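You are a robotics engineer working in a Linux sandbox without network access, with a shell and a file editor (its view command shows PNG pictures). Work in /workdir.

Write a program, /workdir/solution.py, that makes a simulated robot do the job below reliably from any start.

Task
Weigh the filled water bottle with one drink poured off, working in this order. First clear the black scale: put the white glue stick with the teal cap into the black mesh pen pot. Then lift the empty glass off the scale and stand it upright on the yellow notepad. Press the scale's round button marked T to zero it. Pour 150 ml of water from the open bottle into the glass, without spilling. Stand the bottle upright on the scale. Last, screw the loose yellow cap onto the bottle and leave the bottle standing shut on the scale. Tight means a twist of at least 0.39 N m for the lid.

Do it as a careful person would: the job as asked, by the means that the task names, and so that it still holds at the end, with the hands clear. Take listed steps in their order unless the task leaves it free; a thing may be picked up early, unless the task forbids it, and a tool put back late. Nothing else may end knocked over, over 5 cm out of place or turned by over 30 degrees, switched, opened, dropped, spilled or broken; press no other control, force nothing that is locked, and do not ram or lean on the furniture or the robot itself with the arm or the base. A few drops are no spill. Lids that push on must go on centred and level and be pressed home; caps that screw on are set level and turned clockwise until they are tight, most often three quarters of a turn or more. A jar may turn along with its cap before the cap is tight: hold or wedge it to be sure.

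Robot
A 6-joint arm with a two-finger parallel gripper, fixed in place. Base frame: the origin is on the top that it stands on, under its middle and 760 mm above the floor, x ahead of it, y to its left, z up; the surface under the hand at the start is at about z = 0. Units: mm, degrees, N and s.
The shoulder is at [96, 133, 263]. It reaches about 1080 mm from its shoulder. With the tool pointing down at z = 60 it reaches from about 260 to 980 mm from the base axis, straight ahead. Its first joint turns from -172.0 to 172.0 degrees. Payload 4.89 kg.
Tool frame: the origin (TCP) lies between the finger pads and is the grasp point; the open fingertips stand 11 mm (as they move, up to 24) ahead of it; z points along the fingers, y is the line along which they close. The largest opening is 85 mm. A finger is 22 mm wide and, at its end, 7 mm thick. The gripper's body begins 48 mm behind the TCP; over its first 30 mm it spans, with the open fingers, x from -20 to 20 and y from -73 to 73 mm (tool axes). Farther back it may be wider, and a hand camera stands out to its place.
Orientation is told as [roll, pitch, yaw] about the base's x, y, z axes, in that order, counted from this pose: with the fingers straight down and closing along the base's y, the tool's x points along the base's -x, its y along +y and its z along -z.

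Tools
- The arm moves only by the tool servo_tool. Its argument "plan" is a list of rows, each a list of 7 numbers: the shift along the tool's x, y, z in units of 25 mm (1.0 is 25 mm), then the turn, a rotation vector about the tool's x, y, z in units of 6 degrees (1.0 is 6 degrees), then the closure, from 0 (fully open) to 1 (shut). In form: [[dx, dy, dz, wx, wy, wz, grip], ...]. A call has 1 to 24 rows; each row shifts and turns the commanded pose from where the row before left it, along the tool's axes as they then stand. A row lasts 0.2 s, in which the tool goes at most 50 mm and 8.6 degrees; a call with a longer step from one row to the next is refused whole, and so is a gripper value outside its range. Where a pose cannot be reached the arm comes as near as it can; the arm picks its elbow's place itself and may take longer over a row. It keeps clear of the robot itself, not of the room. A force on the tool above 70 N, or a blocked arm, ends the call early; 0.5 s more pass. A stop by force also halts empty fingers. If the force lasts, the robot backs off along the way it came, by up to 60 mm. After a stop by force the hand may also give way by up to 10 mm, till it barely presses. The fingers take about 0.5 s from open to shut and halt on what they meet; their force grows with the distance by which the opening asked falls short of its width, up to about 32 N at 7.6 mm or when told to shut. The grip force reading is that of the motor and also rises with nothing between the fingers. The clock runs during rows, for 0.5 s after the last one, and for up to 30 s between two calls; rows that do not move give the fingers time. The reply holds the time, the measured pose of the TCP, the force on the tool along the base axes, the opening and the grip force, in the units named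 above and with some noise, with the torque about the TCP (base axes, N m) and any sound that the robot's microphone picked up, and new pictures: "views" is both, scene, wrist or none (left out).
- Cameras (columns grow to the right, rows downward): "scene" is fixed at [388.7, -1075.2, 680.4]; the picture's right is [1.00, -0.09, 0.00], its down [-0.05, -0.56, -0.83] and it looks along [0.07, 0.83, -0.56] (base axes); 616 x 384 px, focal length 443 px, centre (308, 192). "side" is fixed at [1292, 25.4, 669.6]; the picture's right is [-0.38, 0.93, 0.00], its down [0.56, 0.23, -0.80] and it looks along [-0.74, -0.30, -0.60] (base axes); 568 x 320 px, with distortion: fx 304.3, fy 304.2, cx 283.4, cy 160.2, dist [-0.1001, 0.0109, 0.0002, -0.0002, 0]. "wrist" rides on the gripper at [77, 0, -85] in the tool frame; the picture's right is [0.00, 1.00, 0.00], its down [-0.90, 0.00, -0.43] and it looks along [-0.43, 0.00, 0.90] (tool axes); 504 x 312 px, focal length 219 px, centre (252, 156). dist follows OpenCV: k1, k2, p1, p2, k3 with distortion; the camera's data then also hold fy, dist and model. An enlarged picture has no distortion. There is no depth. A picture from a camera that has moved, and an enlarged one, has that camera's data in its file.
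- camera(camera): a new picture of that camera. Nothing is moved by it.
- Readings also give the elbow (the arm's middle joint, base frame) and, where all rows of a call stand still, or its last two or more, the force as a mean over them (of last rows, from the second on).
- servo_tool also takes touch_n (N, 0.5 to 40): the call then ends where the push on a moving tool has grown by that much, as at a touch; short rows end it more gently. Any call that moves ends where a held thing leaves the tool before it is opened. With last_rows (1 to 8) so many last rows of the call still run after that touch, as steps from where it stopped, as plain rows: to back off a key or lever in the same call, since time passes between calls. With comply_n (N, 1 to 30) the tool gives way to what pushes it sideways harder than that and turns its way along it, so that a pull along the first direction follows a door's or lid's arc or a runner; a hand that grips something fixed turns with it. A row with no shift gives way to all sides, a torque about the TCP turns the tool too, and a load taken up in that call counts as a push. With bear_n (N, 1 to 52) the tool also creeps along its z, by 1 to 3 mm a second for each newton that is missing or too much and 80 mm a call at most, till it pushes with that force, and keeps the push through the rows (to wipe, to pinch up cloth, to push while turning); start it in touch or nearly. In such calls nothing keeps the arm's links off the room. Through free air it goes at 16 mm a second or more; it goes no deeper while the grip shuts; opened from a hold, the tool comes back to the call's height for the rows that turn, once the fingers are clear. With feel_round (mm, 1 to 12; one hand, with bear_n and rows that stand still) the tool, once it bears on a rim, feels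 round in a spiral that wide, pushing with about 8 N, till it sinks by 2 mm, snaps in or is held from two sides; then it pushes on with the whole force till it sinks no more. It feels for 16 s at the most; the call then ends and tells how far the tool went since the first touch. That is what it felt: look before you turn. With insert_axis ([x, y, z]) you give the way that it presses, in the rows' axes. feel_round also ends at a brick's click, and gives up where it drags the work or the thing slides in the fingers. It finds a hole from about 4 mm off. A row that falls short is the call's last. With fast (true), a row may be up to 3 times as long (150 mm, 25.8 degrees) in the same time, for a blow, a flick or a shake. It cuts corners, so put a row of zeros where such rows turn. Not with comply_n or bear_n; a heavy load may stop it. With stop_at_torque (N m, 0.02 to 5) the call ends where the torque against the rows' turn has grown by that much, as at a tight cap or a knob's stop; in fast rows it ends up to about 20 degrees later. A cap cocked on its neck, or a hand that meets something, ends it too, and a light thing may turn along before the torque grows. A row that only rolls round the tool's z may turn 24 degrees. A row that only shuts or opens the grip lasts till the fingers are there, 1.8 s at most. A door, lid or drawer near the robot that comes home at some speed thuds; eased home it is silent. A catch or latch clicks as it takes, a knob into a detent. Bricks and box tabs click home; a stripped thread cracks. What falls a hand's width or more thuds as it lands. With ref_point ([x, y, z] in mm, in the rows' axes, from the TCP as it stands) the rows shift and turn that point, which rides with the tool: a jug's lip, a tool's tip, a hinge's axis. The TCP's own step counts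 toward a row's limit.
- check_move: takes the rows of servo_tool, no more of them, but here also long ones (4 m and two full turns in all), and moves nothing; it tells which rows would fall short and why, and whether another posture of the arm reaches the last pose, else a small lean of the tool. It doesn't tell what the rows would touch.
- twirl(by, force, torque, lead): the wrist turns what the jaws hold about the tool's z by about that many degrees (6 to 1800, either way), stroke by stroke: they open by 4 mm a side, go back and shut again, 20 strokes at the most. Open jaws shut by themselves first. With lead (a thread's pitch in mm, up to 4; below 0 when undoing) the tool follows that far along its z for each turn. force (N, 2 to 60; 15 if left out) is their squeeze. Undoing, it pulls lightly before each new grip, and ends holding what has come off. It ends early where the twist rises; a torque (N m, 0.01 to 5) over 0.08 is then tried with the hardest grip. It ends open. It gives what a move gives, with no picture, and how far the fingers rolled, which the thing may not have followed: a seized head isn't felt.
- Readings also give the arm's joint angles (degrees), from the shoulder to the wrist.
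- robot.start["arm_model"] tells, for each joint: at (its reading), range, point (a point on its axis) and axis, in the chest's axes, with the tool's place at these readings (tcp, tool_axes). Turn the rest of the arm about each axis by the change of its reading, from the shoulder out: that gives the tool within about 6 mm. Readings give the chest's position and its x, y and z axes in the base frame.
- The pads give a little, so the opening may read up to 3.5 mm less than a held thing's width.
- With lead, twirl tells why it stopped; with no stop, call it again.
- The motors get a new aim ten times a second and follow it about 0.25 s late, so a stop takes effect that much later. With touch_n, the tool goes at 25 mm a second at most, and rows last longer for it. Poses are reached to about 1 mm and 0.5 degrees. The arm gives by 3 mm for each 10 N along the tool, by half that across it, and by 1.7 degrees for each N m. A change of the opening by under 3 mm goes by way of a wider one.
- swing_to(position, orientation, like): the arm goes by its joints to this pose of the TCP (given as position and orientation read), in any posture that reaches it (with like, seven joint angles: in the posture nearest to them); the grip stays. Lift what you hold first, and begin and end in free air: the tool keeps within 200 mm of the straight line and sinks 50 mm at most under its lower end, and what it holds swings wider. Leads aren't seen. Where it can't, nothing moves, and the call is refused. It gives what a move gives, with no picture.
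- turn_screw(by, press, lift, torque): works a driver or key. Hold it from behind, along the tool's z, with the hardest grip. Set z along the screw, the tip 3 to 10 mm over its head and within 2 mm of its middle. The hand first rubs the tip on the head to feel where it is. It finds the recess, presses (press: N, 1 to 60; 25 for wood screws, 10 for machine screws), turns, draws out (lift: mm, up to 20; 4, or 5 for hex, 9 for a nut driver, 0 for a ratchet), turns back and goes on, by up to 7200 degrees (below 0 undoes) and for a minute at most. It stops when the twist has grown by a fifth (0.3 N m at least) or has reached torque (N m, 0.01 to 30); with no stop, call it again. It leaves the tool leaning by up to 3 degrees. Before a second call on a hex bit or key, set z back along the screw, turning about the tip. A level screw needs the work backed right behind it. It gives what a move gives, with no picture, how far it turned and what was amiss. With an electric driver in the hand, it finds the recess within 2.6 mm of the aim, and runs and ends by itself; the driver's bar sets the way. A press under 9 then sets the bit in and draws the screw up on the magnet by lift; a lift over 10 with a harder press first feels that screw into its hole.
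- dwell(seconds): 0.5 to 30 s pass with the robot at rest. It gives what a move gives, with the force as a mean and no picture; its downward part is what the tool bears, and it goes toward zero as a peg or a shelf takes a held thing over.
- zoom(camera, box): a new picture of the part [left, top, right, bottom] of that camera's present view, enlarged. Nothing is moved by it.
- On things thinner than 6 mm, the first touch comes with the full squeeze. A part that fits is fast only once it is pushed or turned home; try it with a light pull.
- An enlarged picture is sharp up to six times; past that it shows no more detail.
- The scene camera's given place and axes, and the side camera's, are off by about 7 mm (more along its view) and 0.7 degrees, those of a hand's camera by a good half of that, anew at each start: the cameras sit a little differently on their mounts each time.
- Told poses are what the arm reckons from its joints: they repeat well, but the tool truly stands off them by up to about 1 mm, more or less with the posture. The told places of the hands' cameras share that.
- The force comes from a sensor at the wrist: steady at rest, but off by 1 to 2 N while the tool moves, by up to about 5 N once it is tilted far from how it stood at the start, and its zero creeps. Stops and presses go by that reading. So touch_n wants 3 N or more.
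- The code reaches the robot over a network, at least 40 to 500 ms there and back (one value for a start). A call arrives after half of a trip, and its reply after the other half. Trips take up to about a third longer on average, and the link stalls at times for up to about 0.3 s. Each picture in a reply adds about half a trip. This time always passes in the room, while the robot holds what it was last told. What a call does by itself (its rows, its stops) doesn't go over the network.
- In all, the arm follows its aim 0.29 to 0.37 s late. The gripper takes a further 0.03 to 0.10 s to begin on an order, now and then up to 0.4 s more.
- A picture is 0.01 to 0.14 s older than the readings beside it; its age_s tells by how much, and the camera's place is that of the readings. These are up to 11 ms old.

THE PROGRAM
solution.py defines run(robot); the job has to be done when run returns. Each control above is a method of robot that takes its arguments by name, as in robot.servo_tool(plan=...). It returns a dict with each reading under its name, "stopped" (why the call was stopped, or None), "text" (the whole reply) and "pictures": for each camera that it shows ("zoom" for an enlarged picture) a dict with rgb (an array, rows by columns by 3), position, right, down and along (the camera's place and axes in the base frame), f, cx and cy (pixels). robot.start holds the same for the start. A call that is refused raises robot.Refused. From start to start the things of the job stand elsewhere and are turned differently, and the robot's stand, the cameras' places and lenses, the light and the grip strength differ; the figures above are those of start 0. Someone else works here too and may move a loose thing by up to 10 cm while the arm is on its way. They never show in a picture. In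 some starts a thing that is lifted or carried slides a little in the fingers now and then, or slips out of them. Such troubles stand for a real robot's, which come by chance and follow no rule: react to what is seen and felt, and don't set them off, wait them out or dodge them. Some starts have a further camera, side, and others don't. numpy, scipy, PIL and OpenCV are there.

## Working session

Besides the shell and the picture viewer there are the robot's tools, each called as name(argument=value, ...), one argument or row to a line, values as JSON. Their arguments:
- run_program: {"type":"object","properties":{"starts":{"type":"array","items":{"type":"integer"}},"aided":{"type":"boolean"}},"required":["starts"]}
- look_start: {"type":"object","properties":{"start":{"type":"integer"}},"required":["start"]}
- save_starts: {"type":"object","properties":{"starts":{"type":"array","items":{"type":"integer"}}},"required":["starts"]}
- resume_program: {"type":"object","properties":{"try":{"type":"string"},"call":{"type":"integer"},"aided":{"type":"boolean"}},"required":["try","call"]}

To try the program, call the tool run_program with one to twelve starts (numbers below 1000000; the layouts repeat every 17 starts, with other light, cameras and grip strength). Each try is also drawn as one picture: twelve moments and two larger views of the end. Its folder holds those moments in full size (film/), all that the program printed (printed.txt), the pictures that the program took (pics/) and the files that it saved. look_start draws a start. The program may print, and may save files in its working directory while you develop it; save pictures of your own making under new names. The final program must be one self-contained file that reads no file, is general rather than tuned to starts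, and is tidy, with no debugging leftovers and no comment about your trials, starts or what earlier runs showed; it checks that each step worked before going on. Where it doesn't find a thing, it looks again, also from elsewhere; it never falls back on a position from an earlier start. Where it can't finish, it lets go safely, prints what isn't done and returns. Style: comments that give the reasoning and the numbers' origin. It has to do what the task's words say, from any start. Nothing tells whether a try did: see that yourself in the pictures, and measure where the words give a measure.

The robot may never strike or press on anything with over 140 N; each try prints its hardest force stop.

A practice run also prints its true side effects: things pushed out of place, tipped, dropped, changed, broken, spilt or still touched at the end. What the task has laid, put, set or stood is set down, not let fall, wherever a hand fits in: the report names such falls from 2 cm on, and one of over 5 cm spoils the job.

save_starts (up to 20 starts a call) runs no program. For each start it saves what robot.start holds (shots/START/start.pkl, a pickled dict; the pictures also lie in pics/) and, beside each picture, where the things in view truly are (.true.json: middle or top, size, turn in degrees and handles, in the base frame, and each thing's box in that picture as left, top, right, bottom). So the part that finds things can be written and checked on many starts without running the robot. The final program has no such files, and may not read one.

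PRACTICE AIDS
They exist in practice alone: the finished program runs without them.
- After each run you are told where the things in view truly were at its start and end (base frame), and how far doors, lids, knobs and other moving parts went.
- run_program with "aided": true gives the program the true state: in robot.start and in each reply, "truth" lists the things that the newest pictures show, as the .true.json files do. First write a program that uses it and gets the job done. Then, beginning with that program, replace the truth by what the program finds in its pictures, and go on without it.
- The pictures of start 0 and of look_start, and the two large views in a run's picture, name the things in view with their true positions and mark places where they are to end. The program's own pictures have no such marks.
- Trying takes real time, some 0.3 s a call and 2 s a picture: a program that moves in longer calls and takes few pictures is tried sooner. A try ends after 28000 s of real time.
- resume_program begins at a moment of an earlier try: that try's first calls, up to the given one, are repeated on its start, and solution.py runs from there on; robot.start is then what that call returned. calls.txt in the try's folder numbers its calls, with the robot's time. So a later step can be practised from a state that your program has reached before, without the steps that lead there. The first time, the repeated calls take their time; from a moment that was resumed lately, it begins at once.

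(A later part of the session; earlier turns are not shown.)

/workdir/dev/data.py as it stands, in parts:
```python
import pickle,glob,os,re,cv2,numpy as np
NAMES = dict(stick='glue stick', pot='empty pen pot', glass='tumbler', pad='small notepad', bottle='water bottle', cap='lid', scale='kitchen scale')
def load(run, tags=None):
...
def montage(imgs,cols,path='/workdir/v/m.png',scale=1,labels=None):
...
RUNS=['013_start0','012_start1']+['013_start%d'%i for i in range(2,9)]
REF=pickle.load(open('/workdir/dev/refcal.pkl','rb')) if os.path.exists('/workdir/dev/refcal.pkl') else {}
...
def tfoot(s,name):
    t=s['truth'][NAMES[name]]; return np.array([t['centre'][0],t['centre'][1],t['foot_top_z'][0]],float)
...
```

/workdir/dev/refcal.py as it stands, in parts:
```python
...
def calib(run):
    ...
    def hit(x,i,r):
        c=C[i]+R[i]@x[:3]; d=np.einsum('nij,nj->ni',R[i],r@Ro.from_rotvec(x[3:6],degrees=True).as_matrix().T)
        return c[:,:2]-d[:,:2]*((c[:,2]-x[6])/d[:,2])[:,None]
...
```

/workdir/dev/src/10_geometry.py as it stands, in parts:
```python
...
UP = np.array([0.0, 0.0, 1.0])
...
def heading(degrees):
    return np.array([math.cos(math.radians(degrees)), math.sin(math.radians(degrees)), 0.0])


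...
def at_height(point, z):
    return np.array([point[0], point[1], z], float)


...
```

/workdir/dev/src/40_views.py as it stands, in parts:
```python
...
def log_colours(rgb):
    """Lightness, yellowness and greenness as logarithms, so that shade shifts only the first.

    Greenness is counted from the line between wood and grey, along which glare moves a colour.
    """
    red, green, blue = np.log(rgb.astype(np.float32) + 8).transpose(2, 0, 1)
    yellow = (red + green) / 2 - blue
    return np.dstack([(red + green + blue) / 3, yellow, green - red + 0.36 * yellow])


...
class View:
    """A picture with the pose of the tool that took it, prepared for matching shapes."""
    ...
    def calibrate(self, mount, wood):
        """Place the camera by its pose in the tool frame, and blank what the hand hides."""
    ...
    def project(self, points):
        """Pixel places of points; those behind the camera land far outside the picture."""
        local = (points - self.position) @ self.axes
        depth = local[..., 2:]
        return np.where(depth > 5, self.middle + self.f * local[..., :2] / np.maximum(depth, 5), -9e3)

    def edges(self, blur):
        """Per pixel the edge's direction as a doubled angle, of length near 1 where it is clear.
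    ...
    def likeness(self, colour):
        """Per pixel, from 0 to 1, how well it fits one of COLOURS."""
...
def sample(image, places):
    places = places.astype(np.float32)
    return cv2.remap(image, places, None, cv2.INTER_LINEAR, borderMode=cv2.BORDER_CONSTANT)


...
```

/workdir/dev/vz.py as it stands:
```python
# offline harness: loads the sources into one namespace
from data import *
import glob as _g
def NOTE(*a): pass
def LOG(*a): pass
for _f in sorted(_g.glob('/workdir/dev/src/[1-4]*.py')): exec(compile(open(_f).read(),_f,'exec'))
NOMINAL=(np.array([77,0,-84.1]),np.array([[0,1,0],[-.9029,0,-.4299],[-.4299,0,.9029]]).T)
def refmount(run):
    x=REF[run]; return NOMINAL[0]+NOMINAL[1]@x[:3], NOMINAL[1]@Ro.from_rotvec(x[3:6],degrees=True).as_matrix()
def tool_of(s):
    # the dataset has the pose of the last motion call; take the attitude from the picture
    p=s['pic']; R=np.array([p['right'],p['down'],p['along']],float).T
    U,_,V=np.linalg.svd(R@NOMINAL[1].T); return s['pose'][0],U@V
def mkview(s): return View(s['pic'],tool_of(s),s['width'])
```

View /workdir/v/m.png

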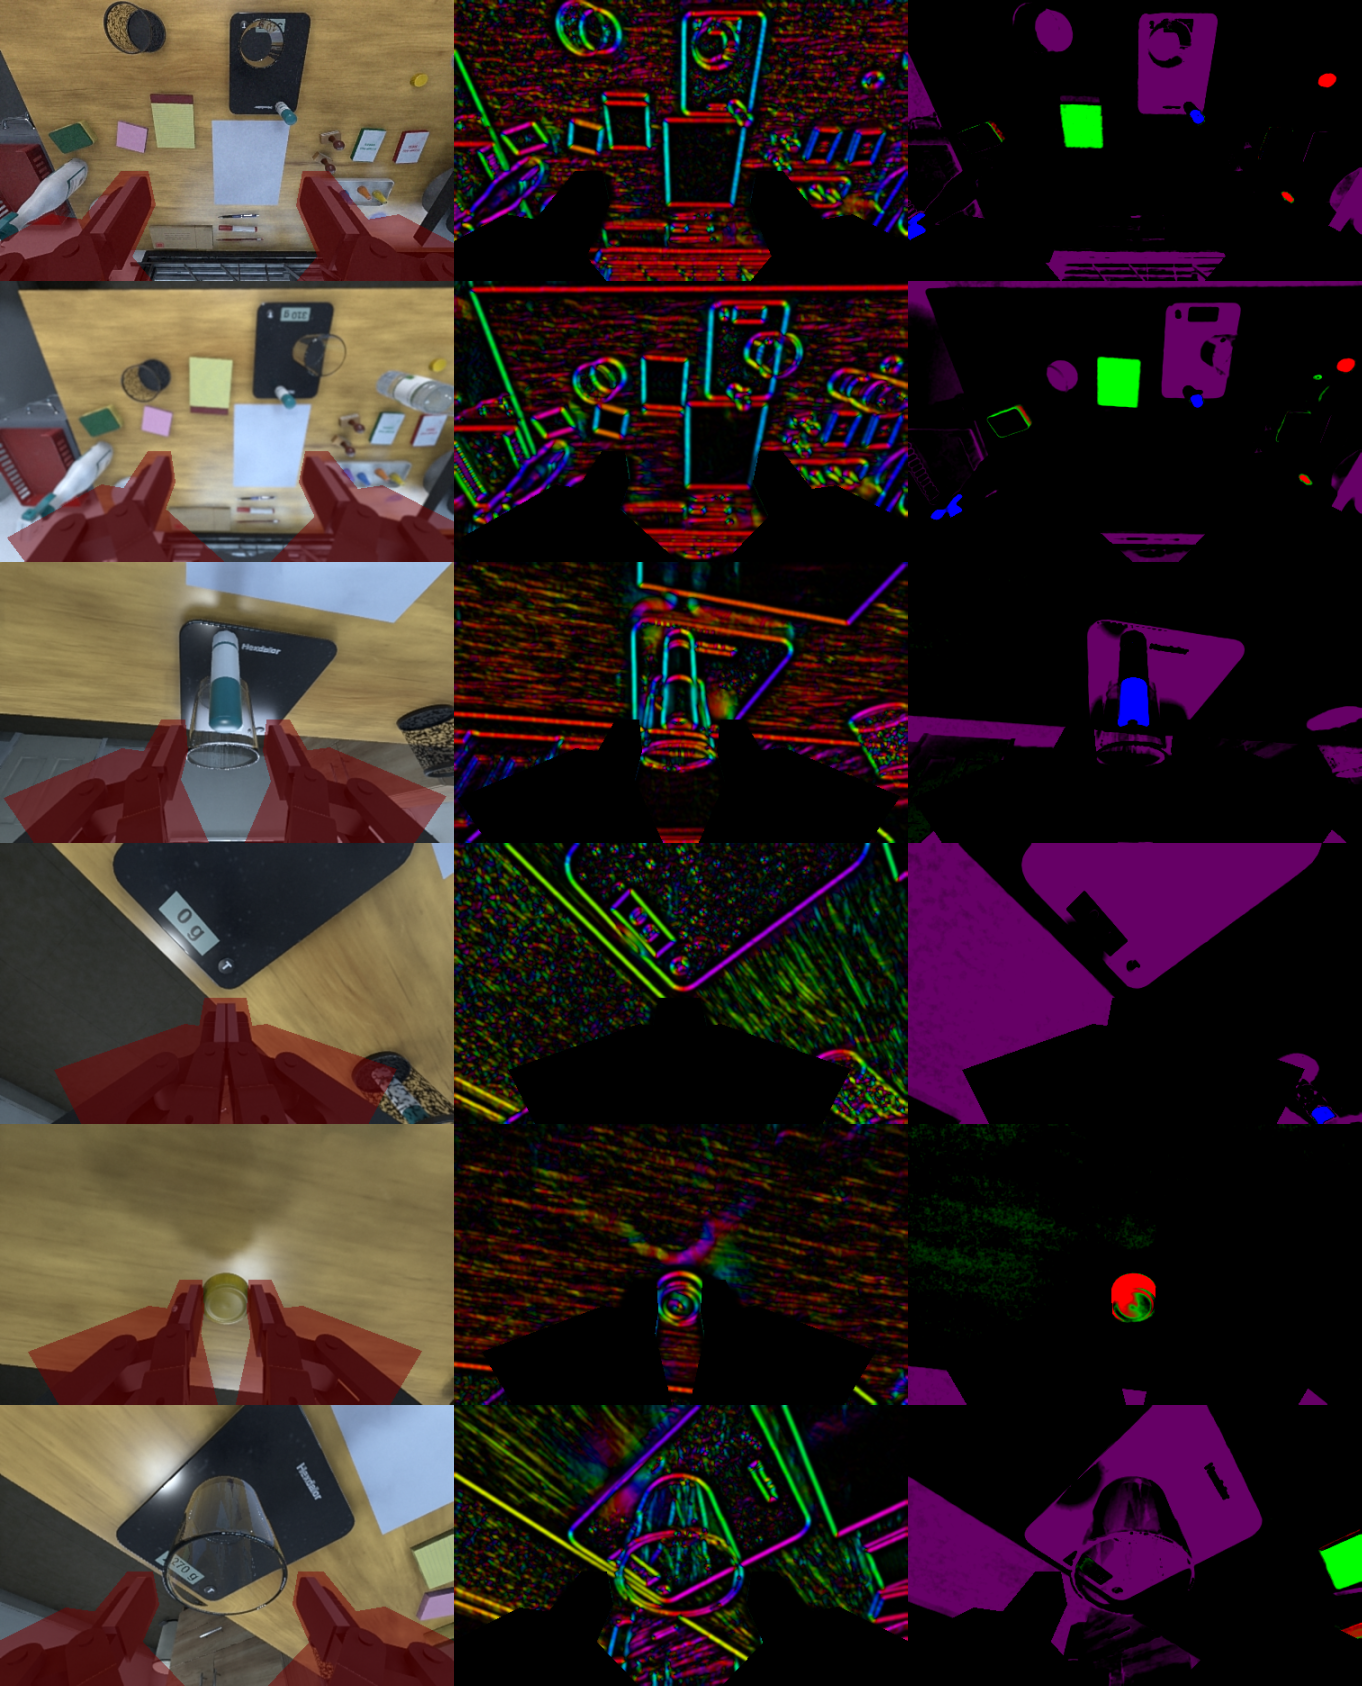

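```bash
cd /workdir/dev; cat > s7.py <<'E'
from vz import *
from scipy.optimize import least_squares
# finger edges (fully open), endpoints in tool frame for side +1; each with polarity (lighter side)
E0=np.array([
 [(11,49.3,6),(11,49.3,-24)],    # outer edge of the light face
 [(11,43.8,6),(11,43.8,-24)],    # inner edge of the light face
 [(11,44.8,-26.7),(11,48.3,-26.7)], # back end of light face
 [(10.4,43.5,9.3),(10.4,48.5,9.3)], # tip
 [(6,42.6,10.5),(-6,42.6,10.5)],    # tip's inner edge
 [(-11,42.6,5),(-11,42.6,-22)],  # far edge
],float)
DIR=np.array([(0,1,0),(0,1,0),(0,0,1),(0,0,1),(0,1,0),(0,1,0)],float)
D={}
for run in RUNS+['012_start0']:
    S=load(run,'rowB')
    if not S: S=load(run,'row.')
    if not S: continue
    avg=np.mean([(s['pic']['rgb'].astype('f4')) for s in S],0)
    D[run]=np.sqrt(cv2.GaussianBlur(avg.mean(2),(0,0),.6))
def proj(P,m):
    l=(P-m[0])@m[1]; return np.array([251.5,155.5])+218.9*l[...,:2]/l[...,2:]
def mount(x): return NOMINAL[0]+NOMINAL[1]@x[:3], NOMINAL[1]@Ro.from_rotvec(x[3:6],degrees=True).as_matrix()
sh=np.linspace(0,1,8)[:,None]
def pts(E): return np.array([[(e[0]+sh*(e[1]-e[0]))*[1,sd,1] for e in E] for sd in(-1,1)])
def measure(img,E,m,R=3):
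    uv=proj(pts(E),m); t=uv[:,:,-1]-uv[:,:,0]; t/=np.linalg.norm(t,axis=-1,keepdims=True)
    n=np.stack([-t[...,1],t[...,0]],-1)*np.array([-1,1])[:,None,None]
    o=np.arange(-R,R+.01,.1)
    q=uv[:,:,:,None]+n[:,:,None,None]*o[:,None]
    g=np.gradient(ndimage.map_coordinates(img,[q[...,1],q[...,0]],order=3),axis=-1)
    return uv,n,o,g
for run in list(D)[:3]:
    uv,n,o,g=measure(D[run],E0,refmount(run),5)
    gm=g.mean(2)
    print(run,[[ (round(o[gm[s,e].argmax()],1),round(gm[s,e].max()*10,1),round(o[gm[s,e].argmin()],1),round(gm[s,e].min()*10,1)) for s in (0,1)] for e in range(6)])
pickle.dump(D,open('favg.pkl','wb'))
E
python3 s7.py | sed 's/np.float64//g; s/np.float32//g'
```

```text
013_start0 [[((-1.3), (1.9), (-4.5), (-0.5)), ((-0.3), (2.4), (-4.1), (-0.3))], [((0.1), (0.2), (-1.7), (-2.6)), ((-2.8), (0.1), (-0.8), (-2.7))], [((-3.9), (0.2), (-2.2), (-2.5)), ((-5.0), (0.3), (-1.8), (-2.5))], [((-1.6), (0.4), (-0.1), (-2.7)), ((-1.6), (0.2), (0.4), (-0.5))], [((-0.0), (4.4), (-2.2), (-0.3)), ((1.0), (2.8), (2.8), (-0.2))], [((-1.2), (3.0), (-3.3), (-0.2)), ((-0.2), (2.0), (-2.2), (-0.1))]]
012_start1 [[((-1.0), (1.0), (-5.0), (-0.3)), ((-1.1), (1.2), (-5.0), (-0.4))], [((5.0), (0.0), (-0.4), (-1.4)), ((-4.3), (0.0), (-0.5), (-1.4))], [((1.0), (0.1), (-2.6), (-1.5)), ((0.1), (-0.1), (-2.6), (-1.3))], [((-5.0), (0.1), (-0.1), (-1.1)), ((-2.8), (0.4), (-0.0), (-0.6))], [((-0.0), (2.1), (-5.0), (0.0)), ((0.5), (1.5), (4.6), (-0.1))], [((-1.1), (1.4), (2.9), (-0.1)), ((-1.2), (1.1), (3.7), (-0.0))]]
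013_start2 [[((-1.1), (1.0), (-5.0), (-0.3)), ((-0.0), (1.2), (-5.0), (-0.9))], [((5.0), (0.2), (-0.5), (-1.5)), ((-3.4), (0.0), (0.5), (-1.5))], [((0.5), (0.1), (-2.2), (-1.8)), ((-5.0), (0.2), (-2.1), (-1.4))], [((-3.2), (0.0), (-0.0), (-1.1)), ((-3.9), (0.1), (1.0), (-0.3))], [((-0.4), (2.4), (-3.9), (-0.0)), ((0.9), (1.7), (-4.7), (0.0))], [((-1.5), (2.0), (-4.5), (-0.1)), ((-0.4), (1.6), (3.6), (-0.1))]]
```

```bash
cd /workdir/dev; cat > src/42_shapes.py <<'E'
# --------------------------------------------------------------------------
# Finding things by laying their known shapes over the pictures
# --------------------------------------------------------------------------

# A mark is a point on a thing, in polar form about its upright axis:
# (height, radius, angle, swing, flare, direction outward, round, up, weight).
# On a round thing angles count from the camera's side, and `swing` adds that share of the angle
# at which the outline lies; this angle depends on `flare`, the wall's widening per mm of height.

def ring(height, radius, weight=1.0, count=20):
    return [(height, radius, 2 * math.pi * i / count, 0, 0, 0, 1, 0, weight / count)
            for i in range(count)]


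def near_arc(height, radius, weight=1.0, count=9):
    return [(height, radius, 0, swing, 0, 0, 1, 0, weight / count)
            for swing in np.linspace(-0.9, 0.9, count)]


def walls(low, high, weight=1.0, count=6):
    """Both outlines between two (height, radius) levels."""
    flare = (high[1] - low[1]) / (high[0] - low[0])
    return [(height, radius, 0, swing, flare, flare, 0, 1, weight / 2 / count)
            for height, radius in np.linspace(low, high, count) for swing in (-1, 1)]


def line(start, end, weight=1.0, count=8):
    dx, dy, dz = np.subtract(end, start) / math.dist(start, end)
    return [(z, math.hypot(x, y), a, 0, 0, dx * math.cos(a) + dy * math.sin(a),
             dy * math.cos(a) - dx * math.sin(a), dz, weight / count)
            for x, y, z in np.linspace(start, end, count) for a in [math.atan2(y, x)]]


def frame(middle, size, height, corner, weight=1.0, count=8):
    """The sides of a level rectangle, less `corner` mm at each end."""
    (x, y), (a, b) = middle, np.divide(size, 2)
    return [mark for s in (-1, 1) for mark in
            line((x - a + corner, y + s * b, height), (x + a - corner, y + s * b, height),
                 weight / 4, count)
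            + line((x + s * a, y - b + corner, height), (x + s * a, y + b - corner, height),
                   weight / 4, count)]


def spots(points, weight=1.0):
    """Marks for a colour; with a negative weight, the colour should be absent there."""
    return [(z, math.hypot(x, y), math.atan2(y, x), 0, 0, 0, 0, 0, weight / len(points))
            for x, y, z in points]


def circle(height, radius, count=6):
    return [radius * heading(360 * i / count) + height * UP for i in range(count)]


class Shape:
    """The edges and coloured spots by which a thing is known.

    `grain` is the size in mm of the finest detail that matters: pictures are blurred to it, and
    searches step by it. A shape that is not round has `turns`, the bearings worth trying.
    """

    def __init__(self, grain, edges, colours=None, turns=None):
        self.grain, self.turns, self.edges = grain, turns, np.array(edges, float)
        self.colours = {name: np.array(marks, float) for name, marks in (colours or {}).items()}

    def place(self, marks, view, feet, axes):
        """Points and directions of the marks for an array of poses, and their weights."""
        height, radius, angle, swing, flare, outward, around, up, weight = marks.T
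        angle, weight = np.tile(angle, (len(feet), 1)), np.tile(weight, (len(feet), 1))
        if self.turns is None:
            x, y, z = np.einsum("ni,nij->jn", view.position - feet, axes)[:, :, None]
            outline = np.arccos(np.clip((radius + flare * (z - height)) / np.hypot(x, y), -1, 1))
            angle += np.arctan2(y, x) + swing * outline
            weight *= np.where(swing == 0, 1, np.minimum(outline, 1))  # from above no wall shows
        cos, sin, into_base = np.cos(angle), np.sin(angle), axes.transpose(0, 2, 1)
        points = np.dstack([radius * cos, radius * sin, height + 0 * cos])
        ways = np.dstack([outward * cos - around * sin, outward * sin + around * cos, up + 0 * cos])
        return feet[:, None] + points @ into_base, ways @ into_base, weight

    def edge_fit(self, views, feet, axes, grain):
        """For each pose, about 1 if the pictures have edges all along the shape's, 0 by chance."""
        total, seen = 0, 0.25 * self.edges[:, -1].sum()  # little in view is little evidence
        for view in views:
            points, ways, weight = self.place(self.edges, view, feet, axes)
            places = view.project(points)
            du, dv = np.moveaxis(view.project(points + 0.1 * ways) - places, -1, 0)
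            pixels = grain * view.f / np.linalg.norm(points[0, 0] - view.position)
            found = sample(view.edges(min(max(round(pixels), 1), 5)), places)
            along = (found[..., 0] * (dv ** 2 - du ** 2) - found[..., 1] * 2 * du * dv)
            total += (weight * along / (du ** 2 + dv ** 2 + 1e-12)).sum(1)
            seen += (weight * found[..., 2]).sum(1)
        return total / seen

    def colour_fit(self, views, feet, axes):
        """For each pose, up to 1 if the colours are where they belong and nowhere else."""
        total, seen = np.zeros(len(feet)), 0.25
        for view, (colour, marks) in itertools.product(views, self.colours.items()):
            points, _, weight = self.place(marks, view, feet, axes)
            found = sample(view.likeness(colour), view.project(points))
            total += (weight * found[..., 0]).sum(1)
            seen += (np.maximum(weight, 0) * found[..., 1]).sum(1)
        return total / seen


def climb(score, start, steps, rounds=7):
    """Maximise score(array of points) over a lattice round the best point, shrinking it."""
    lattice = np.array(list(itertools.product(*[(0, -s, s) if s else (0,) for s in steps])))
    best = np.array(start, float)
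    for size in np.repeat(0.6 ** np.arange(rounds), 2):
        points = best + size * lattice
        scores = score(points)
        best = points[np.argmax(scores)]
    return best, scores.max()
E
cat > s8.py <<'E'
from vz import *
import time
def finger_shape(E):
    W=[1,1,.7,.4,.7,1]
    return Shape(1,[m for sd in(-1,1) for e,w in zip(E,W) for m in line(e[0]*[1,sd,1],e[1]*[1,sd,1],w,8)],turns=[0])
E0=np.array([
 [(11,48.9,6),(11,48.9,-24)],[(11,43.6,6),(11,43.6,-24)],[(11,44.8,-26),(11,48.3,-26)],
 [(10.4,43.5,9.3),(10.4,48.5,9.3)],[(6,42.6,10.5),(-6,42.6,10.5)],[(-11,43,5),(-11,43,-22)]],float)
DIR=np.array([(0,1,0),(0,1,0),(0,0,1),(0,0,1),(0,1,0),(0,1,0)],float)
V={}
for run in RUNS:
    S=load(run,'rowB')
    pic=dict(S[0]['pic']); pic['rgb']=np.mean([s['pic']['rgb'] for s in S],0)
    v=View(pic,(np.zeros(3),np.eye(3)),85).calibrate(NOMINAL,0); v.free[:]=1; V[run]=v
def poses(X):  # X: camera shift (camera axes) and rotation -> equivalent pose of the fingers
    R=NOMINAL[1]@Ro.from_rotvec(X[:,3:6],degrees=True).as_matrix(); p=NOMINAL[0]+X[:,:3]@NOMINAL[1].T
    A=NOMINAL[1]@R.transpose(0,2,1)
    return NOMINAL[0]-np.einsum('nij,nj->ni',A,p),A
def cal(v,sh,start=None,steps=(1,1,1,0,0,.3)):
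    if start is None:
        G=np.array(list(itertools.product(np.arange(-12,13,1.5),np.arange(-12,13,1.5),np.arange(-16,17,2),[0],[0],[0])))
        sc=sh.edge_fit([v],*poses(G),1.0); start=G[sc.argmax()]
    return climb(lambda X:sh.edge_fit([v],*poses(X),.5),start,steps)
E=E0.copy()
t=time.time(); X={r:cal(V[r],finger_shape(E)) for r in RUNS}; print(time.time()-t)
for r in RUNS: print(r,np.round(X[r][0],2),round(X[r][1],2),np.round(REF[r],2))
# refine the edges' places with the reference rotation, keeping the mean shift at the reference's
for it in range(4):
    Xs=np.array([cal(V[r],finger_shape(E),np.r_[X[r][0][:3],REF[r][3:6]],(.5,.5,.5,0,0,0))[0] for r in RUNS])
    dif=Xs[:,:3]-[REF[r][:3] for r in RUNS]; Xs[:,:3]-=np.median(dif,0)
    for e in range(6):
        for end in ((0,1),(0,),(1,)) if e in(0,1,4,5) else ((0,1),):
            best=[]
            for d in np.arange(-.8,.81,.05):
                F=E.copy(); F[e,list(end)]+=d*DIR[e]; sh=finger_shape(F)
                best.append((sum(sh.edge_fit([V[r]],*poses(x[None]),.5)[0] for r,x in zip(RUNS,Xs)),d))
            E[e,list(end)]+=max(best)[1]*DIR[e]
print(np.round(E,1).tolist()); print(np.round(dif,2))
for r in RUNS:
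    x,s=cal(V[r],finger_shape(E)); x6,s6=cal(V[r],finger_shape(E),x,(.5,.5,.5,.25,.25,.1))
    print(r,np.round(x,2),round(s,3),np.round(x6,2),round(s6,3),np.round(REF[r][:6],2))
E
python3 s8.py
```

```text
0.9583187103271484
013_start0 [ 0.72  0.98  9.73  0.    0.   -0.02] 0.71 [ 0.49 -0.4   9.13 -0.66 -0.01 -0.06  0.87]
012_start1 [-4.42 -4.94 -1.57  0.    0.   -0.14] 0.67 [-4.08 -5.53 -2.    0.03 -0.15 -0.08 -0.04]
013_start2 [-6.78 -0.95 -7.4   0.    0.   -0.24] 0.71 [-5.68 -1.02 -7.77  0.21 -0.56  0.01 -0.1 ]
013_start3 [0.54 2.64 3.71 0.   0.   0.13] 0.74 [-0.53  3.07  2.75  0.32  0.41 -0.04 -1.02]
013_start4 [-2.72 -1.41 -6.79  0.    0.    0.27] 0.75 [-3.23 -2.24 -7.45 -0.11  0.18  0.19 -0.2 ]
013_start5 [ 2.31  1.21 -0.36  0.    0.   -0.23] 0.73 [ 3.14  0.81 -1.14  0.   -0.44 -0.09 -0.36]
013_start6 [ 1.55  0.58 -0.16  0.    0.    0.23] 0.73 [ 1.82  0.65 -0.72  0.35 -0.2   0.21 -0.12]
013_start7 [-3.98 -2.81 -6.01  0.    0.    0.55] 0.73 [-4.23 -2.86 -6.27  0.16  0.09  0.46 -0.5 ]
013_start8 [-2.27  0.42 -1.72  0.    0.    0.02] 0.73 [-1.63 -0.4  -1.58 -0.36 -0.27 -0.   -0.73]
[[[11.0, 49.4, 6.0], [11.0, 49.7, -24.0]], [[11.0, 44.1, 6.0], [11.0, 44.2, -24.0]], [[11.0, 44.8, -25.8], [11.0, 48.3, -25.8]], [[10.4, 43.5, 9.7], [10.4, 48.5, 9.7]], [[6.0, 42.4, 10.5], [-6.0, 42.4, 10.5]], [[-11.0, 43.1, 5.0], [-11.0, 43.0, -22.0]]]
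[[ 0.23  0.03  0.32]
 [-0.    0.21 -0.08]
 [ 0.28 -0.03 -0.36]
 [ 0.06 -0.29  0.45]
 [ 0.01  0.26  0.21]
 [ 0.23  0.05  0.34]
 [ 0.11  0.07  0.08]
 [-0.09 -0.13 -0.22]
 [-0.15 -0.21 -0.23]]
013_start0 [ 0.69  0.53  9.24  0.    0.   -0.08] 0.753 [ 0.61  0.47  9.24 -0.06  0.05 -0.06] 0.755 [ 0.49 -0.4   9.13 -0.66 -0.01 -0.06]
012_start1 [-4.5  -5.33 -2.09  0.    0.   -0.22] 0.673 [-4.45 -5.46 -2.09 -0.07 -0.02 -0.19] 0.674 [-4.08 -5.53 -2.    0.03 -0.15 -0.08]
013_start2 [-6.69 -1.37 -8.03  0.    0.   -0.15] 0.706 [-6.17 -0.57 -8.23  0.48 -0.25 -0.09] 0.711 [-5.68 -1.02 -7.77  0.21 -0.56  0.01]
013_start3 [0.54 2.28 3.24 0.   0.   0.13] 0.759 [ 0.05  2.11  3.34 -0.08  0.24  0.12] 0.762 [-0.53  3.07  2.75  0.32  0.41 -0.04]
013_start4 [-2.77 -1.81 -7.34  0.    0.    0.25] 0.766 [-3.03 -1.85 -7.36 -0.02  0.11  0.21] 0.767 [-3.23 -2.24 -7.45 -0.11  0.18  0.19]
013_start5 [ 2.32  0.86 -0.86  0.    0.   -0.23] 0.742 [ 2.36  0.95 -0.89  0.06 -0.02 -0.23] 0.743 [ 3.14  0.81 -1.14  0.   -0.44 -0.09]
013_start6 [ 1.5   0.18 -0.66  0.    0.    0.2 ] 0.746 [ 1.56  0.35 -0.79  0.12 -0.01  0.23] 0.748 [ 1.82  0.65 -0.72  0.35 -0.2   0.21]
013_start7 [-4.06 -3.32 -6.58  0.    0.    0.5 ] 0.759 [-4.02 -3.36 -6.54 -0.04 -0.02  0.5 ] 0.759 [-4.23 -2.86 -6.27  0.16  0.09  0.46]
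013_start8 [-2.36  0.05 -2.36  0.    0.   -0.01] 0.76 [-2.3  -0.78 -1.78 -0.43 -0.01 -0.  ] 0.765 [-1.63 -0.4  -1.58 -0.36 -0.27 -0.  ]
```

```bash
cd /workdir/dev; cat >> vz.py <<'E'
def woodof(run):
    B=load(run,'rowB'); c=np.concatenate([log_colours(cv2.GaussianBlur(s['pic']['rgb'],(0,0),1.5))[:150:2,::2].reshape(-1,3) for s in B])
    return np.median(c[c[:,1]>np.percentile(c[:,1],90)-.2],0)
def views(run,tags,mount=None):
    w=woodof(run); out=[]
    for s in load(run,tags):
        if s['cam']!='wrist': continue
        v=mkview(s).calibrate(mount or refmount(run),w); v.s=s; out.append(v)
    return out
I3=np.eye(3)[None]
E
cat > s9.py <<'E'
from vz import *
jobs=[('stick','look_stickz|near_stick',(-4,104),(6,18),.7),('pot','look_potz|over_pot',(-4,106),(28,46),1),('glass','look_glassz|near_glass|left_glass',(-4,100),(24,46),.8),('cap','look_capz|near_cap',(-3,17),(6,20),.4),('bottle','look_bottlez|near_bottle',(186,218),(8,22),.4)]
ims=[]
for name,tags,zr,rr,grain in jobs:
    st=.5 if zr[1]-zr[0]<50 else 1
    Z=np.arange(*zr,st); Rr=np.arange(*rr,.5)
    H=np.zeros((3,len(Z),len(Rr))); n=0
    for run in RUNS:
        for v in views(run,tags):
            if NAMES[name] not in v.s['seen'] or v.s['truth'][NAMES[name]].get('tilt',0)>1: continue
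            if name=='stick' and tfoot(v.s,name)[2]<15: continue
            foot=tfoot(v.s,name); n+=1
            feet=foot+Z[:,None]*UP; ax=np.repeat(I3,len(Z),0)
            for j,r in enumerate(Rr):
                H[0,:,j]+=Shape(1,near_arc(0,r)).edge_fit([v],feet,ax,grain)
                H[1,:,j]+=Shape(1,[(0,r,a,0,0,0,1,0,1/9) for a in np.linspace(2,4.28,9)]).edge_fit([v],feet,ax,grain)
                H[2,:,j]+=Shape(1,walls((0,r),(1,r),1,2)).edge_fit([v],feet,ax,grain)
    H/=n; print(name,n)
    for k,lab in enumerate(('near','far','wall')):
        pk=np.argwhere((H[k]==ndimage.maximum_filter(H[k],5))&(H[k]>.25))
        print('  ',lab,[(float(Z[i]),float(Rr[j]),round(float(H[k,i,j]),2)) for i,j in sorted(pk.tolist(),key=lambda p:-H[k,p[0],p[1]])[:12]])
    im=np.clip(H.transpose(1,2,0)[::-1]*330,0,255)
    ims.append(cv2.resize(im,(int(len(Rr)*8),int(len(Z)*7)),interpolation=cv2.INTER_NEAREST))
montage(ims,5,labels=['%s z%s r%s'%(j[0],j[2],j[3]) for j in jobs])
E
time python3 s9.py
```

```text
stick 18
   near [(58.0, 11.5, 0.65), (0.0, 12.5, 0.59), (21.0, 13.0, 0.45), (94.0, 12.5, 0.37)]
   far [(94.0, 12.5, 0.61)]
   wall [(19.0, 12.5, 0.71), (91.0, 12.5, 0.69), (69.0, 12.5, 0.69), (77.0, 12.5, 0.69), (38.0, 12.5, 0.68), (7.0, 13.0, 0.67)]
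pot 18
   near [(1.0, 40.5, 0.58), (13.0, 40.0, 0.55), (98.0, 41.0, 0.46), (91.0, 40.5, 0.39), (93.0, 37.5, 0.37), (65.0, 40.0, 0.25), (61.0, 40.0, 0.25)]
   far [(96.0, 41.0, 0.4), (7.0, 40.0, 0.32)]
   wall [(96.0, 40.5, 0.62), (4.0, 40.0, 0.61), (21.0, 39.5, 0.61), (15.0, 40.0, 0.61), (51.0, 39.5, 0.56), (35.0, 39.5, 0.55), (43.0, 39.5, 0.54), (74.0, 39.5, 0.51), (66.0, 39.5, 0.48), (94.0, 38.0, 0.44), (91.0, 38.0, 0.44)]
glass 48
   near [(93.0, 39.5, 0.34), (89.0, 39.5, 0.33), (2.0, 36.0, 0.32)]
   far [(93.0, 37.5, 0.4)]
   wall [(24.0, 37.0, 0.37), (27.0, 37.0, 0.37), (20.0, 36.5, 0.37), (39.0, 37.5, 0.37), (63.0, 39.0, 0.37), (70.0, 39.0, 0.36), (9.0, 36.0, 0.35), (5.0, 36.0, 0.35), (86.0, 37.5, 0.34), (92.0, 37.5, 0.34), (-1.0, 35.5, 0.34), (96.0, 39.0, 0.32)]
cap 18
   near [(-2.0, 15.5, 0.64), (0.0, 16.0, 0.64), (11.5, 13.0, 0.55), (9.5, 12.5, 0.54), (12.5, 15.5, 0.51), (5.0, 12.0, 0.51), (12.0, 10.0, 0.48)]
   far [(10.0, 15.0, 0.57), (11.5, 14.5, 0.57), (8.5, 15.5, 0.56), (14.5, 11.0, 0.52), (11.5, 10.0, 0.52), (1.5, 16.5, 0.44)]
   wall [(6.0, 15.5, 0.68), (2.0, 15.5, 0.67), (11.5, 9.5, 0.51), (12.5, 13.0, 0.49)]
bottle 36
   near [(198.0, 15.5, 0.39), (201.5, 15.0, 0.38), (191.0, 13.5, 0.26), (200.0, 11.0, 0.26), (189.5, 11.5, 0.25)]
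   far [(203.0, 10.0, 0.27), (205.0, 11.0, 0.26)]
   wall [(197.5, 15.0, 0.32), (200.5, 15.5, 0.32), (188.0, 13.5, 0.27)]
real	0m7.754s
user	0m7.626s
sys	0m0.424s
```

View /workdir/v/m.png

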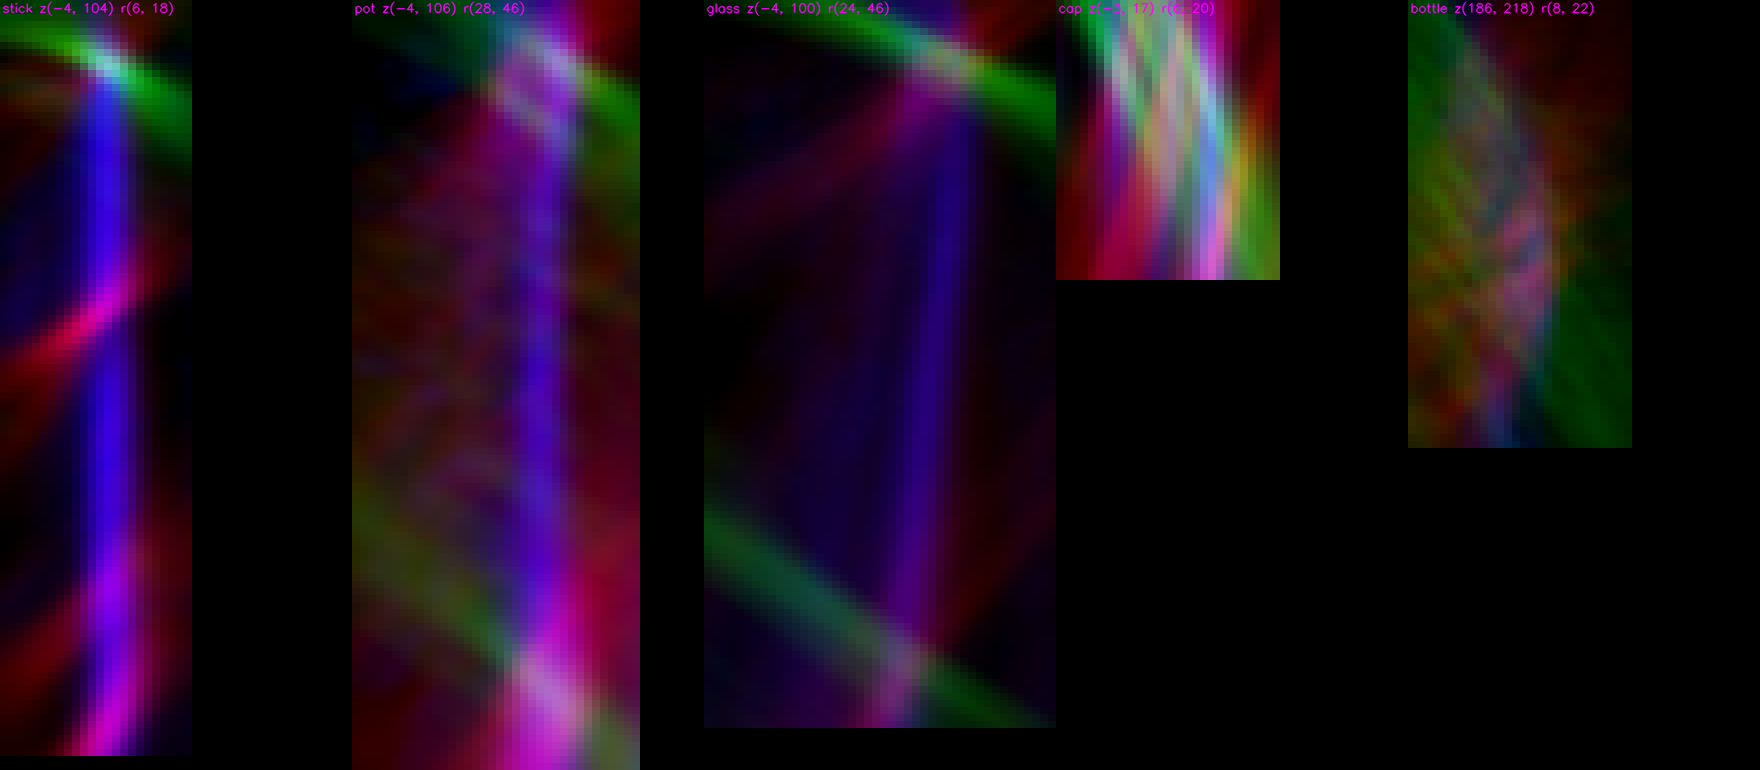

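```bash
cd /workdir/dev; cat >> vz.py <<'E'
def draw(v,shape,foot,axes=None,k=1,img=None,col=(255,0,0),colours=True):
    if img is None: img=cv2.resize(v.rgb,None,fx=k,fy=k,interpolation=cv2.INTER_CUBIC) if k!=1 else v.rgb.copy()
    ax=I3 if axes is None else axes[None]
    p,w,wt=shape.place(shape.edges,v,np.array([foot],float),ax)
    for u in v.project(p)[0]: cv2.circle(img,tuple(((u+.5)*k).astype(int).tolist()),1,col,-1)
    if colours:
      for name,marks in shape.colours.items():
        p,w,wt=shape.place(marks,v,np.array([foot],float),ax)
        for u,x in zip(v.project(p)[0],wt[0]): cv2.circle(img,tuple(((u+.5)*k).astype(int).tolist()),1,(0,255,0) if x>0 else (0,0,255),-1)
    return img
E
cat > s10.py <<'E'
from vz import *
ims=[]
O=[(0,28),(10,32),(140,32),(150,30),(170,22),(188,13.5),(196,13.5)]
sh=Shape(1,sum([walls(a,b,1,6) for a,b in zip(O,O[1:])],[])+near_arc(197.5,15.5)+near_arc(201.5,15.3)+ring(213,13)+near_arc(60,32)+near_arc(110,32))
for run,tag,i in [('013_start4','near_bottle',0),('013_start7','look_bottlez',0),('013_start7','near_bottle',0),('013_start4','rowBz',1),('013_start7','look_bottlez',-1),('013_start7','left_bottle',0)]:
    v=views(run,tag)[i]
    im=draw(v,sh,tfoot(v.s,'bottle'),k=2)
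    ims.append(im[:,150:860])
montage(ims,3,scale=.85)
E
python3 s10.py
```

```text
(no output)
```

View /workdir/v/m.png

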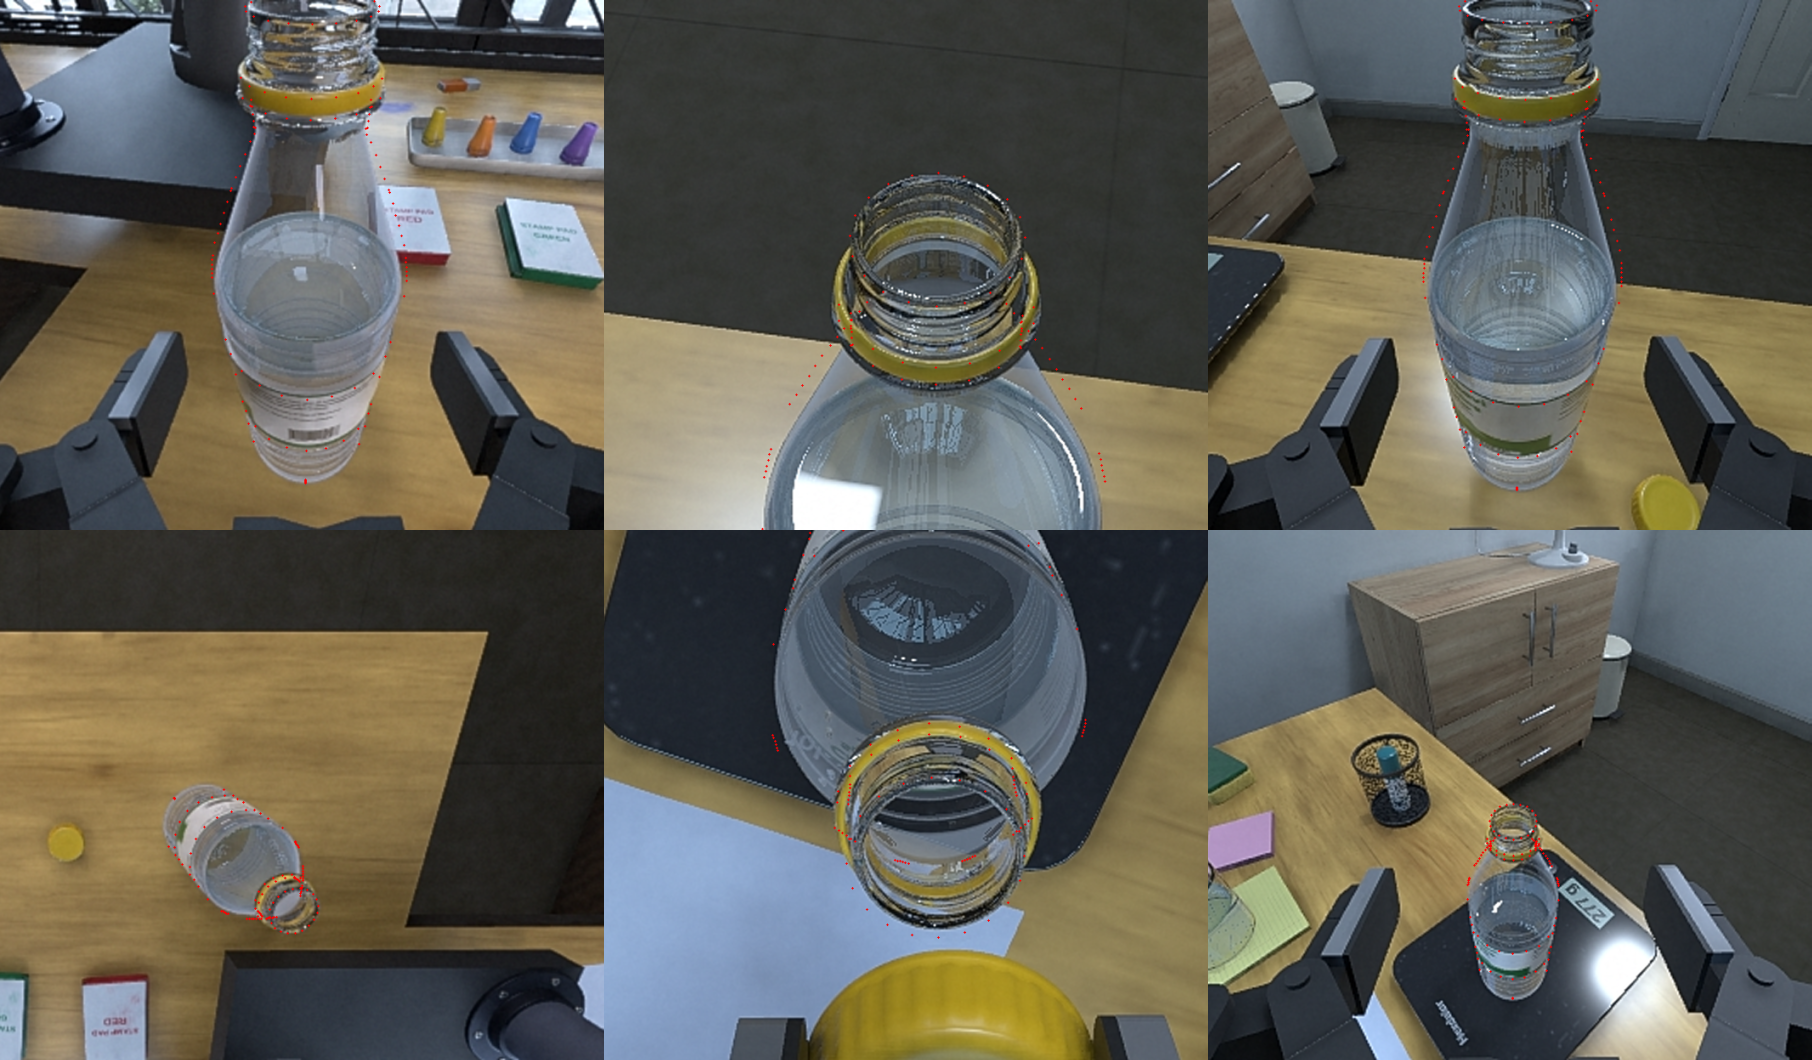

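```bash
cd /workdir/dev; cat > s11.py <<'E'
from vz import *
VS=[v for run in RUNS for v in views(run,'near_bottle|grip_bottle|held_bottle')]
print(len(VS))
for z,fl in [(10,0),(20,0),(40,0),(60,0),(80,0),(100,0),(120,0),(130,-.05),(140,-.15),(150,-.3),(160,-.37),(170,-.37),(180,-.37),(188,-.3),(193,0),(199.5,0),(208,0)]:
    Rr=np.arange(10,36,.25)
    sc=[np.mean([Shape(1,walls((z-1,r-fl),(z+1,r+fl),1,2)).edge_fit([v],tfoot(v.s,'bottle')[None],I3,.4)[0] for v in VS if v.s['truth']['water bottle']['tilt']<1]) for r in Rr]
    print(z,Rr[np.argmax(sc)],round(max(sc),2),end=' | ')
print()
def ortho(v,c,size,z,res,yaw=0):
    X,Y=np.meshgrid(np.arange(-size[0],size[0],res),-np.arange(-size[1],size[1],res))
    P=at_height(c,z)+X[...,None]*heading(yaw)+Y[...,None]*heading(yaw+90)
    u=v.project(P); return sample(v.rgb.astype('f4'),u),sample(v.free,u)
A=0;W=1e-6
for run in RUNS:
    for v in views(run,'look_scale|look_scalez|tared|rowBz'):
        if v.tool[1][2,2]>-.9: continue
        a,w=ortho(v,tfoot(v.s,'scale'),(100,125),18,.33); w=w*(v.f/np.linalg.norm(v.position-tfoot(v.s,'scale')))**2; A=A+a*w[...,None]; W=W+w[...,None]
S=255*(A/W/255)**.6
A=0;W=1e-6
for run in RUNS:
    for v in views(run,'rowBz|rowAz'):
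        if NAMES['pad'] not in v.s['seen']: continue
        a,w=ortho(v,tfoot(v.s,'pad'),(100,125),8,.33,v.s['truth'][NAMES['pad']]['yaw']); A=A+a*w[...,None]; W=W+w[...,None]
P=A/W
for im in (S,P):
    for k in range(-100,101,10): cv2.line(im,(int((k+100)/.33),0),(int((k+100)/.33),14 if k%50==0 else 6),(255,0,0))
    for k in range(-120,121,10): cv2.line(im,(0,int((125-k)/.33)),(14 if k%50==0 else 6,int((125-k)/.33)),(255,0,0))
montage([S,P],2)
E
python3 s11.py
```

```text
27
10 31.75 0.33 | 20 31.5 0.32 | 40 31.25 0.29 | 60 31.25 0.27 | 80 32.0 0.27 | 100 31.75 0.28 | 120 32.0 0.26 | 130 31.75 0.26 | 140 30.75 0.26 | 150 26.0 0.44 | 160 22.25 0.44 | 170 18.75 0.46 | 180 15.25 0.47 | 188 13.0 0.36 | 193 12.5 0.04 | 199.5 15.0 0.21 | 208 12.75 0.08 | Traceback (most recent call last):
  File "/workdir/dev/s11.py", line 17, in <module>
    a,w=ortho(v,tfoot(v.s,'scale'),(100,125),18,.33); w=w*(v.f/np.linalg.norm(v.position-tfoot(v.s,'scale')))**2; A=A+a*w[...,None]; W=W+w[...,None]
                ~~~~~^^^^^^^^^^^^^
  File "/workdir/dev/data.py", line 31, in tfoot
    t=s['truth'][NAMES[name]]; return np.array([t['centre'][0],t['centre'][1],t['foot_top_z'][0]],float)
      ~~~~~~~~~~^^^^^^^^^^^^^
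KeyError: 'kitchen scale'
```

View /workdir/v/m.png

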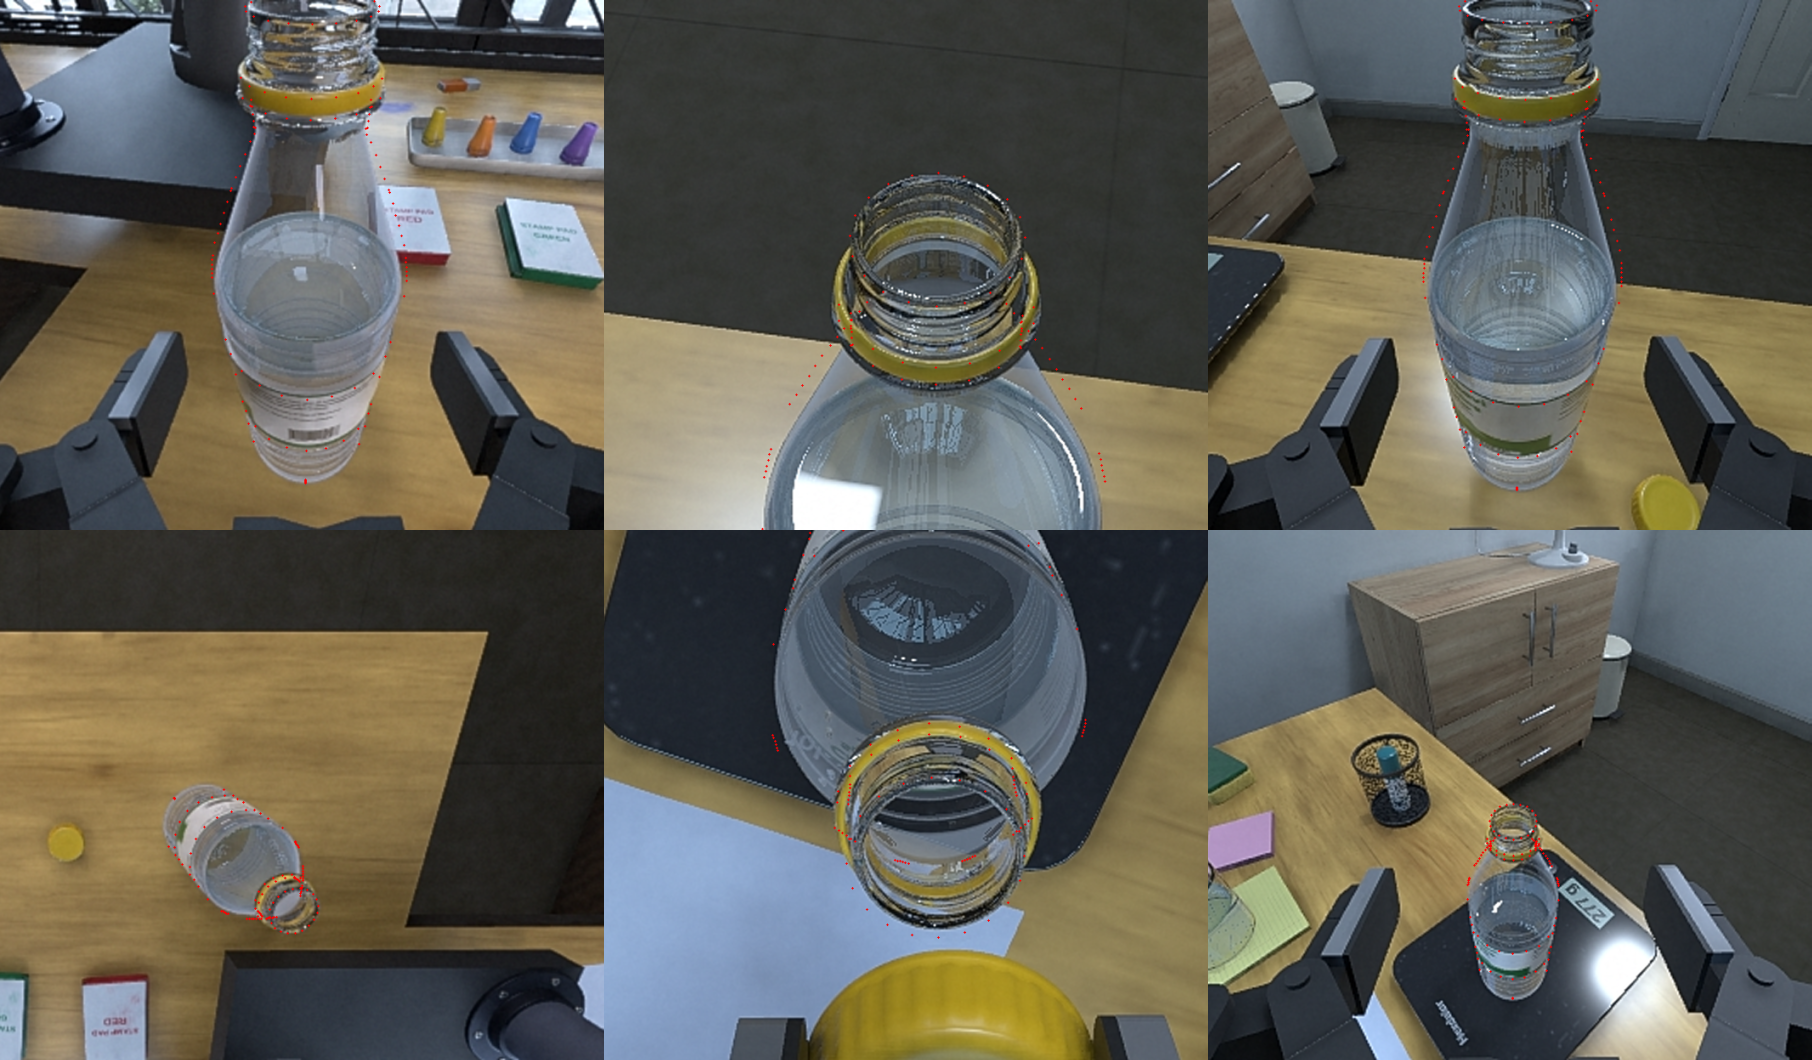

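```bash
cd /workdir/dev; cat >> data.py <<'E'
_tf=tfoot
def tfoot(s,name):
    if name=='scale' and 'kitchen scale pan' in s['truth']: return np.array(s['truth']['kitchen scale pan']['top'])-[0,18,18]
    return _tf(s,name)
E
sed -i '/^VS=/,/^print()/d' s11.py; python3 s11.py
```

```text
(no output)
```

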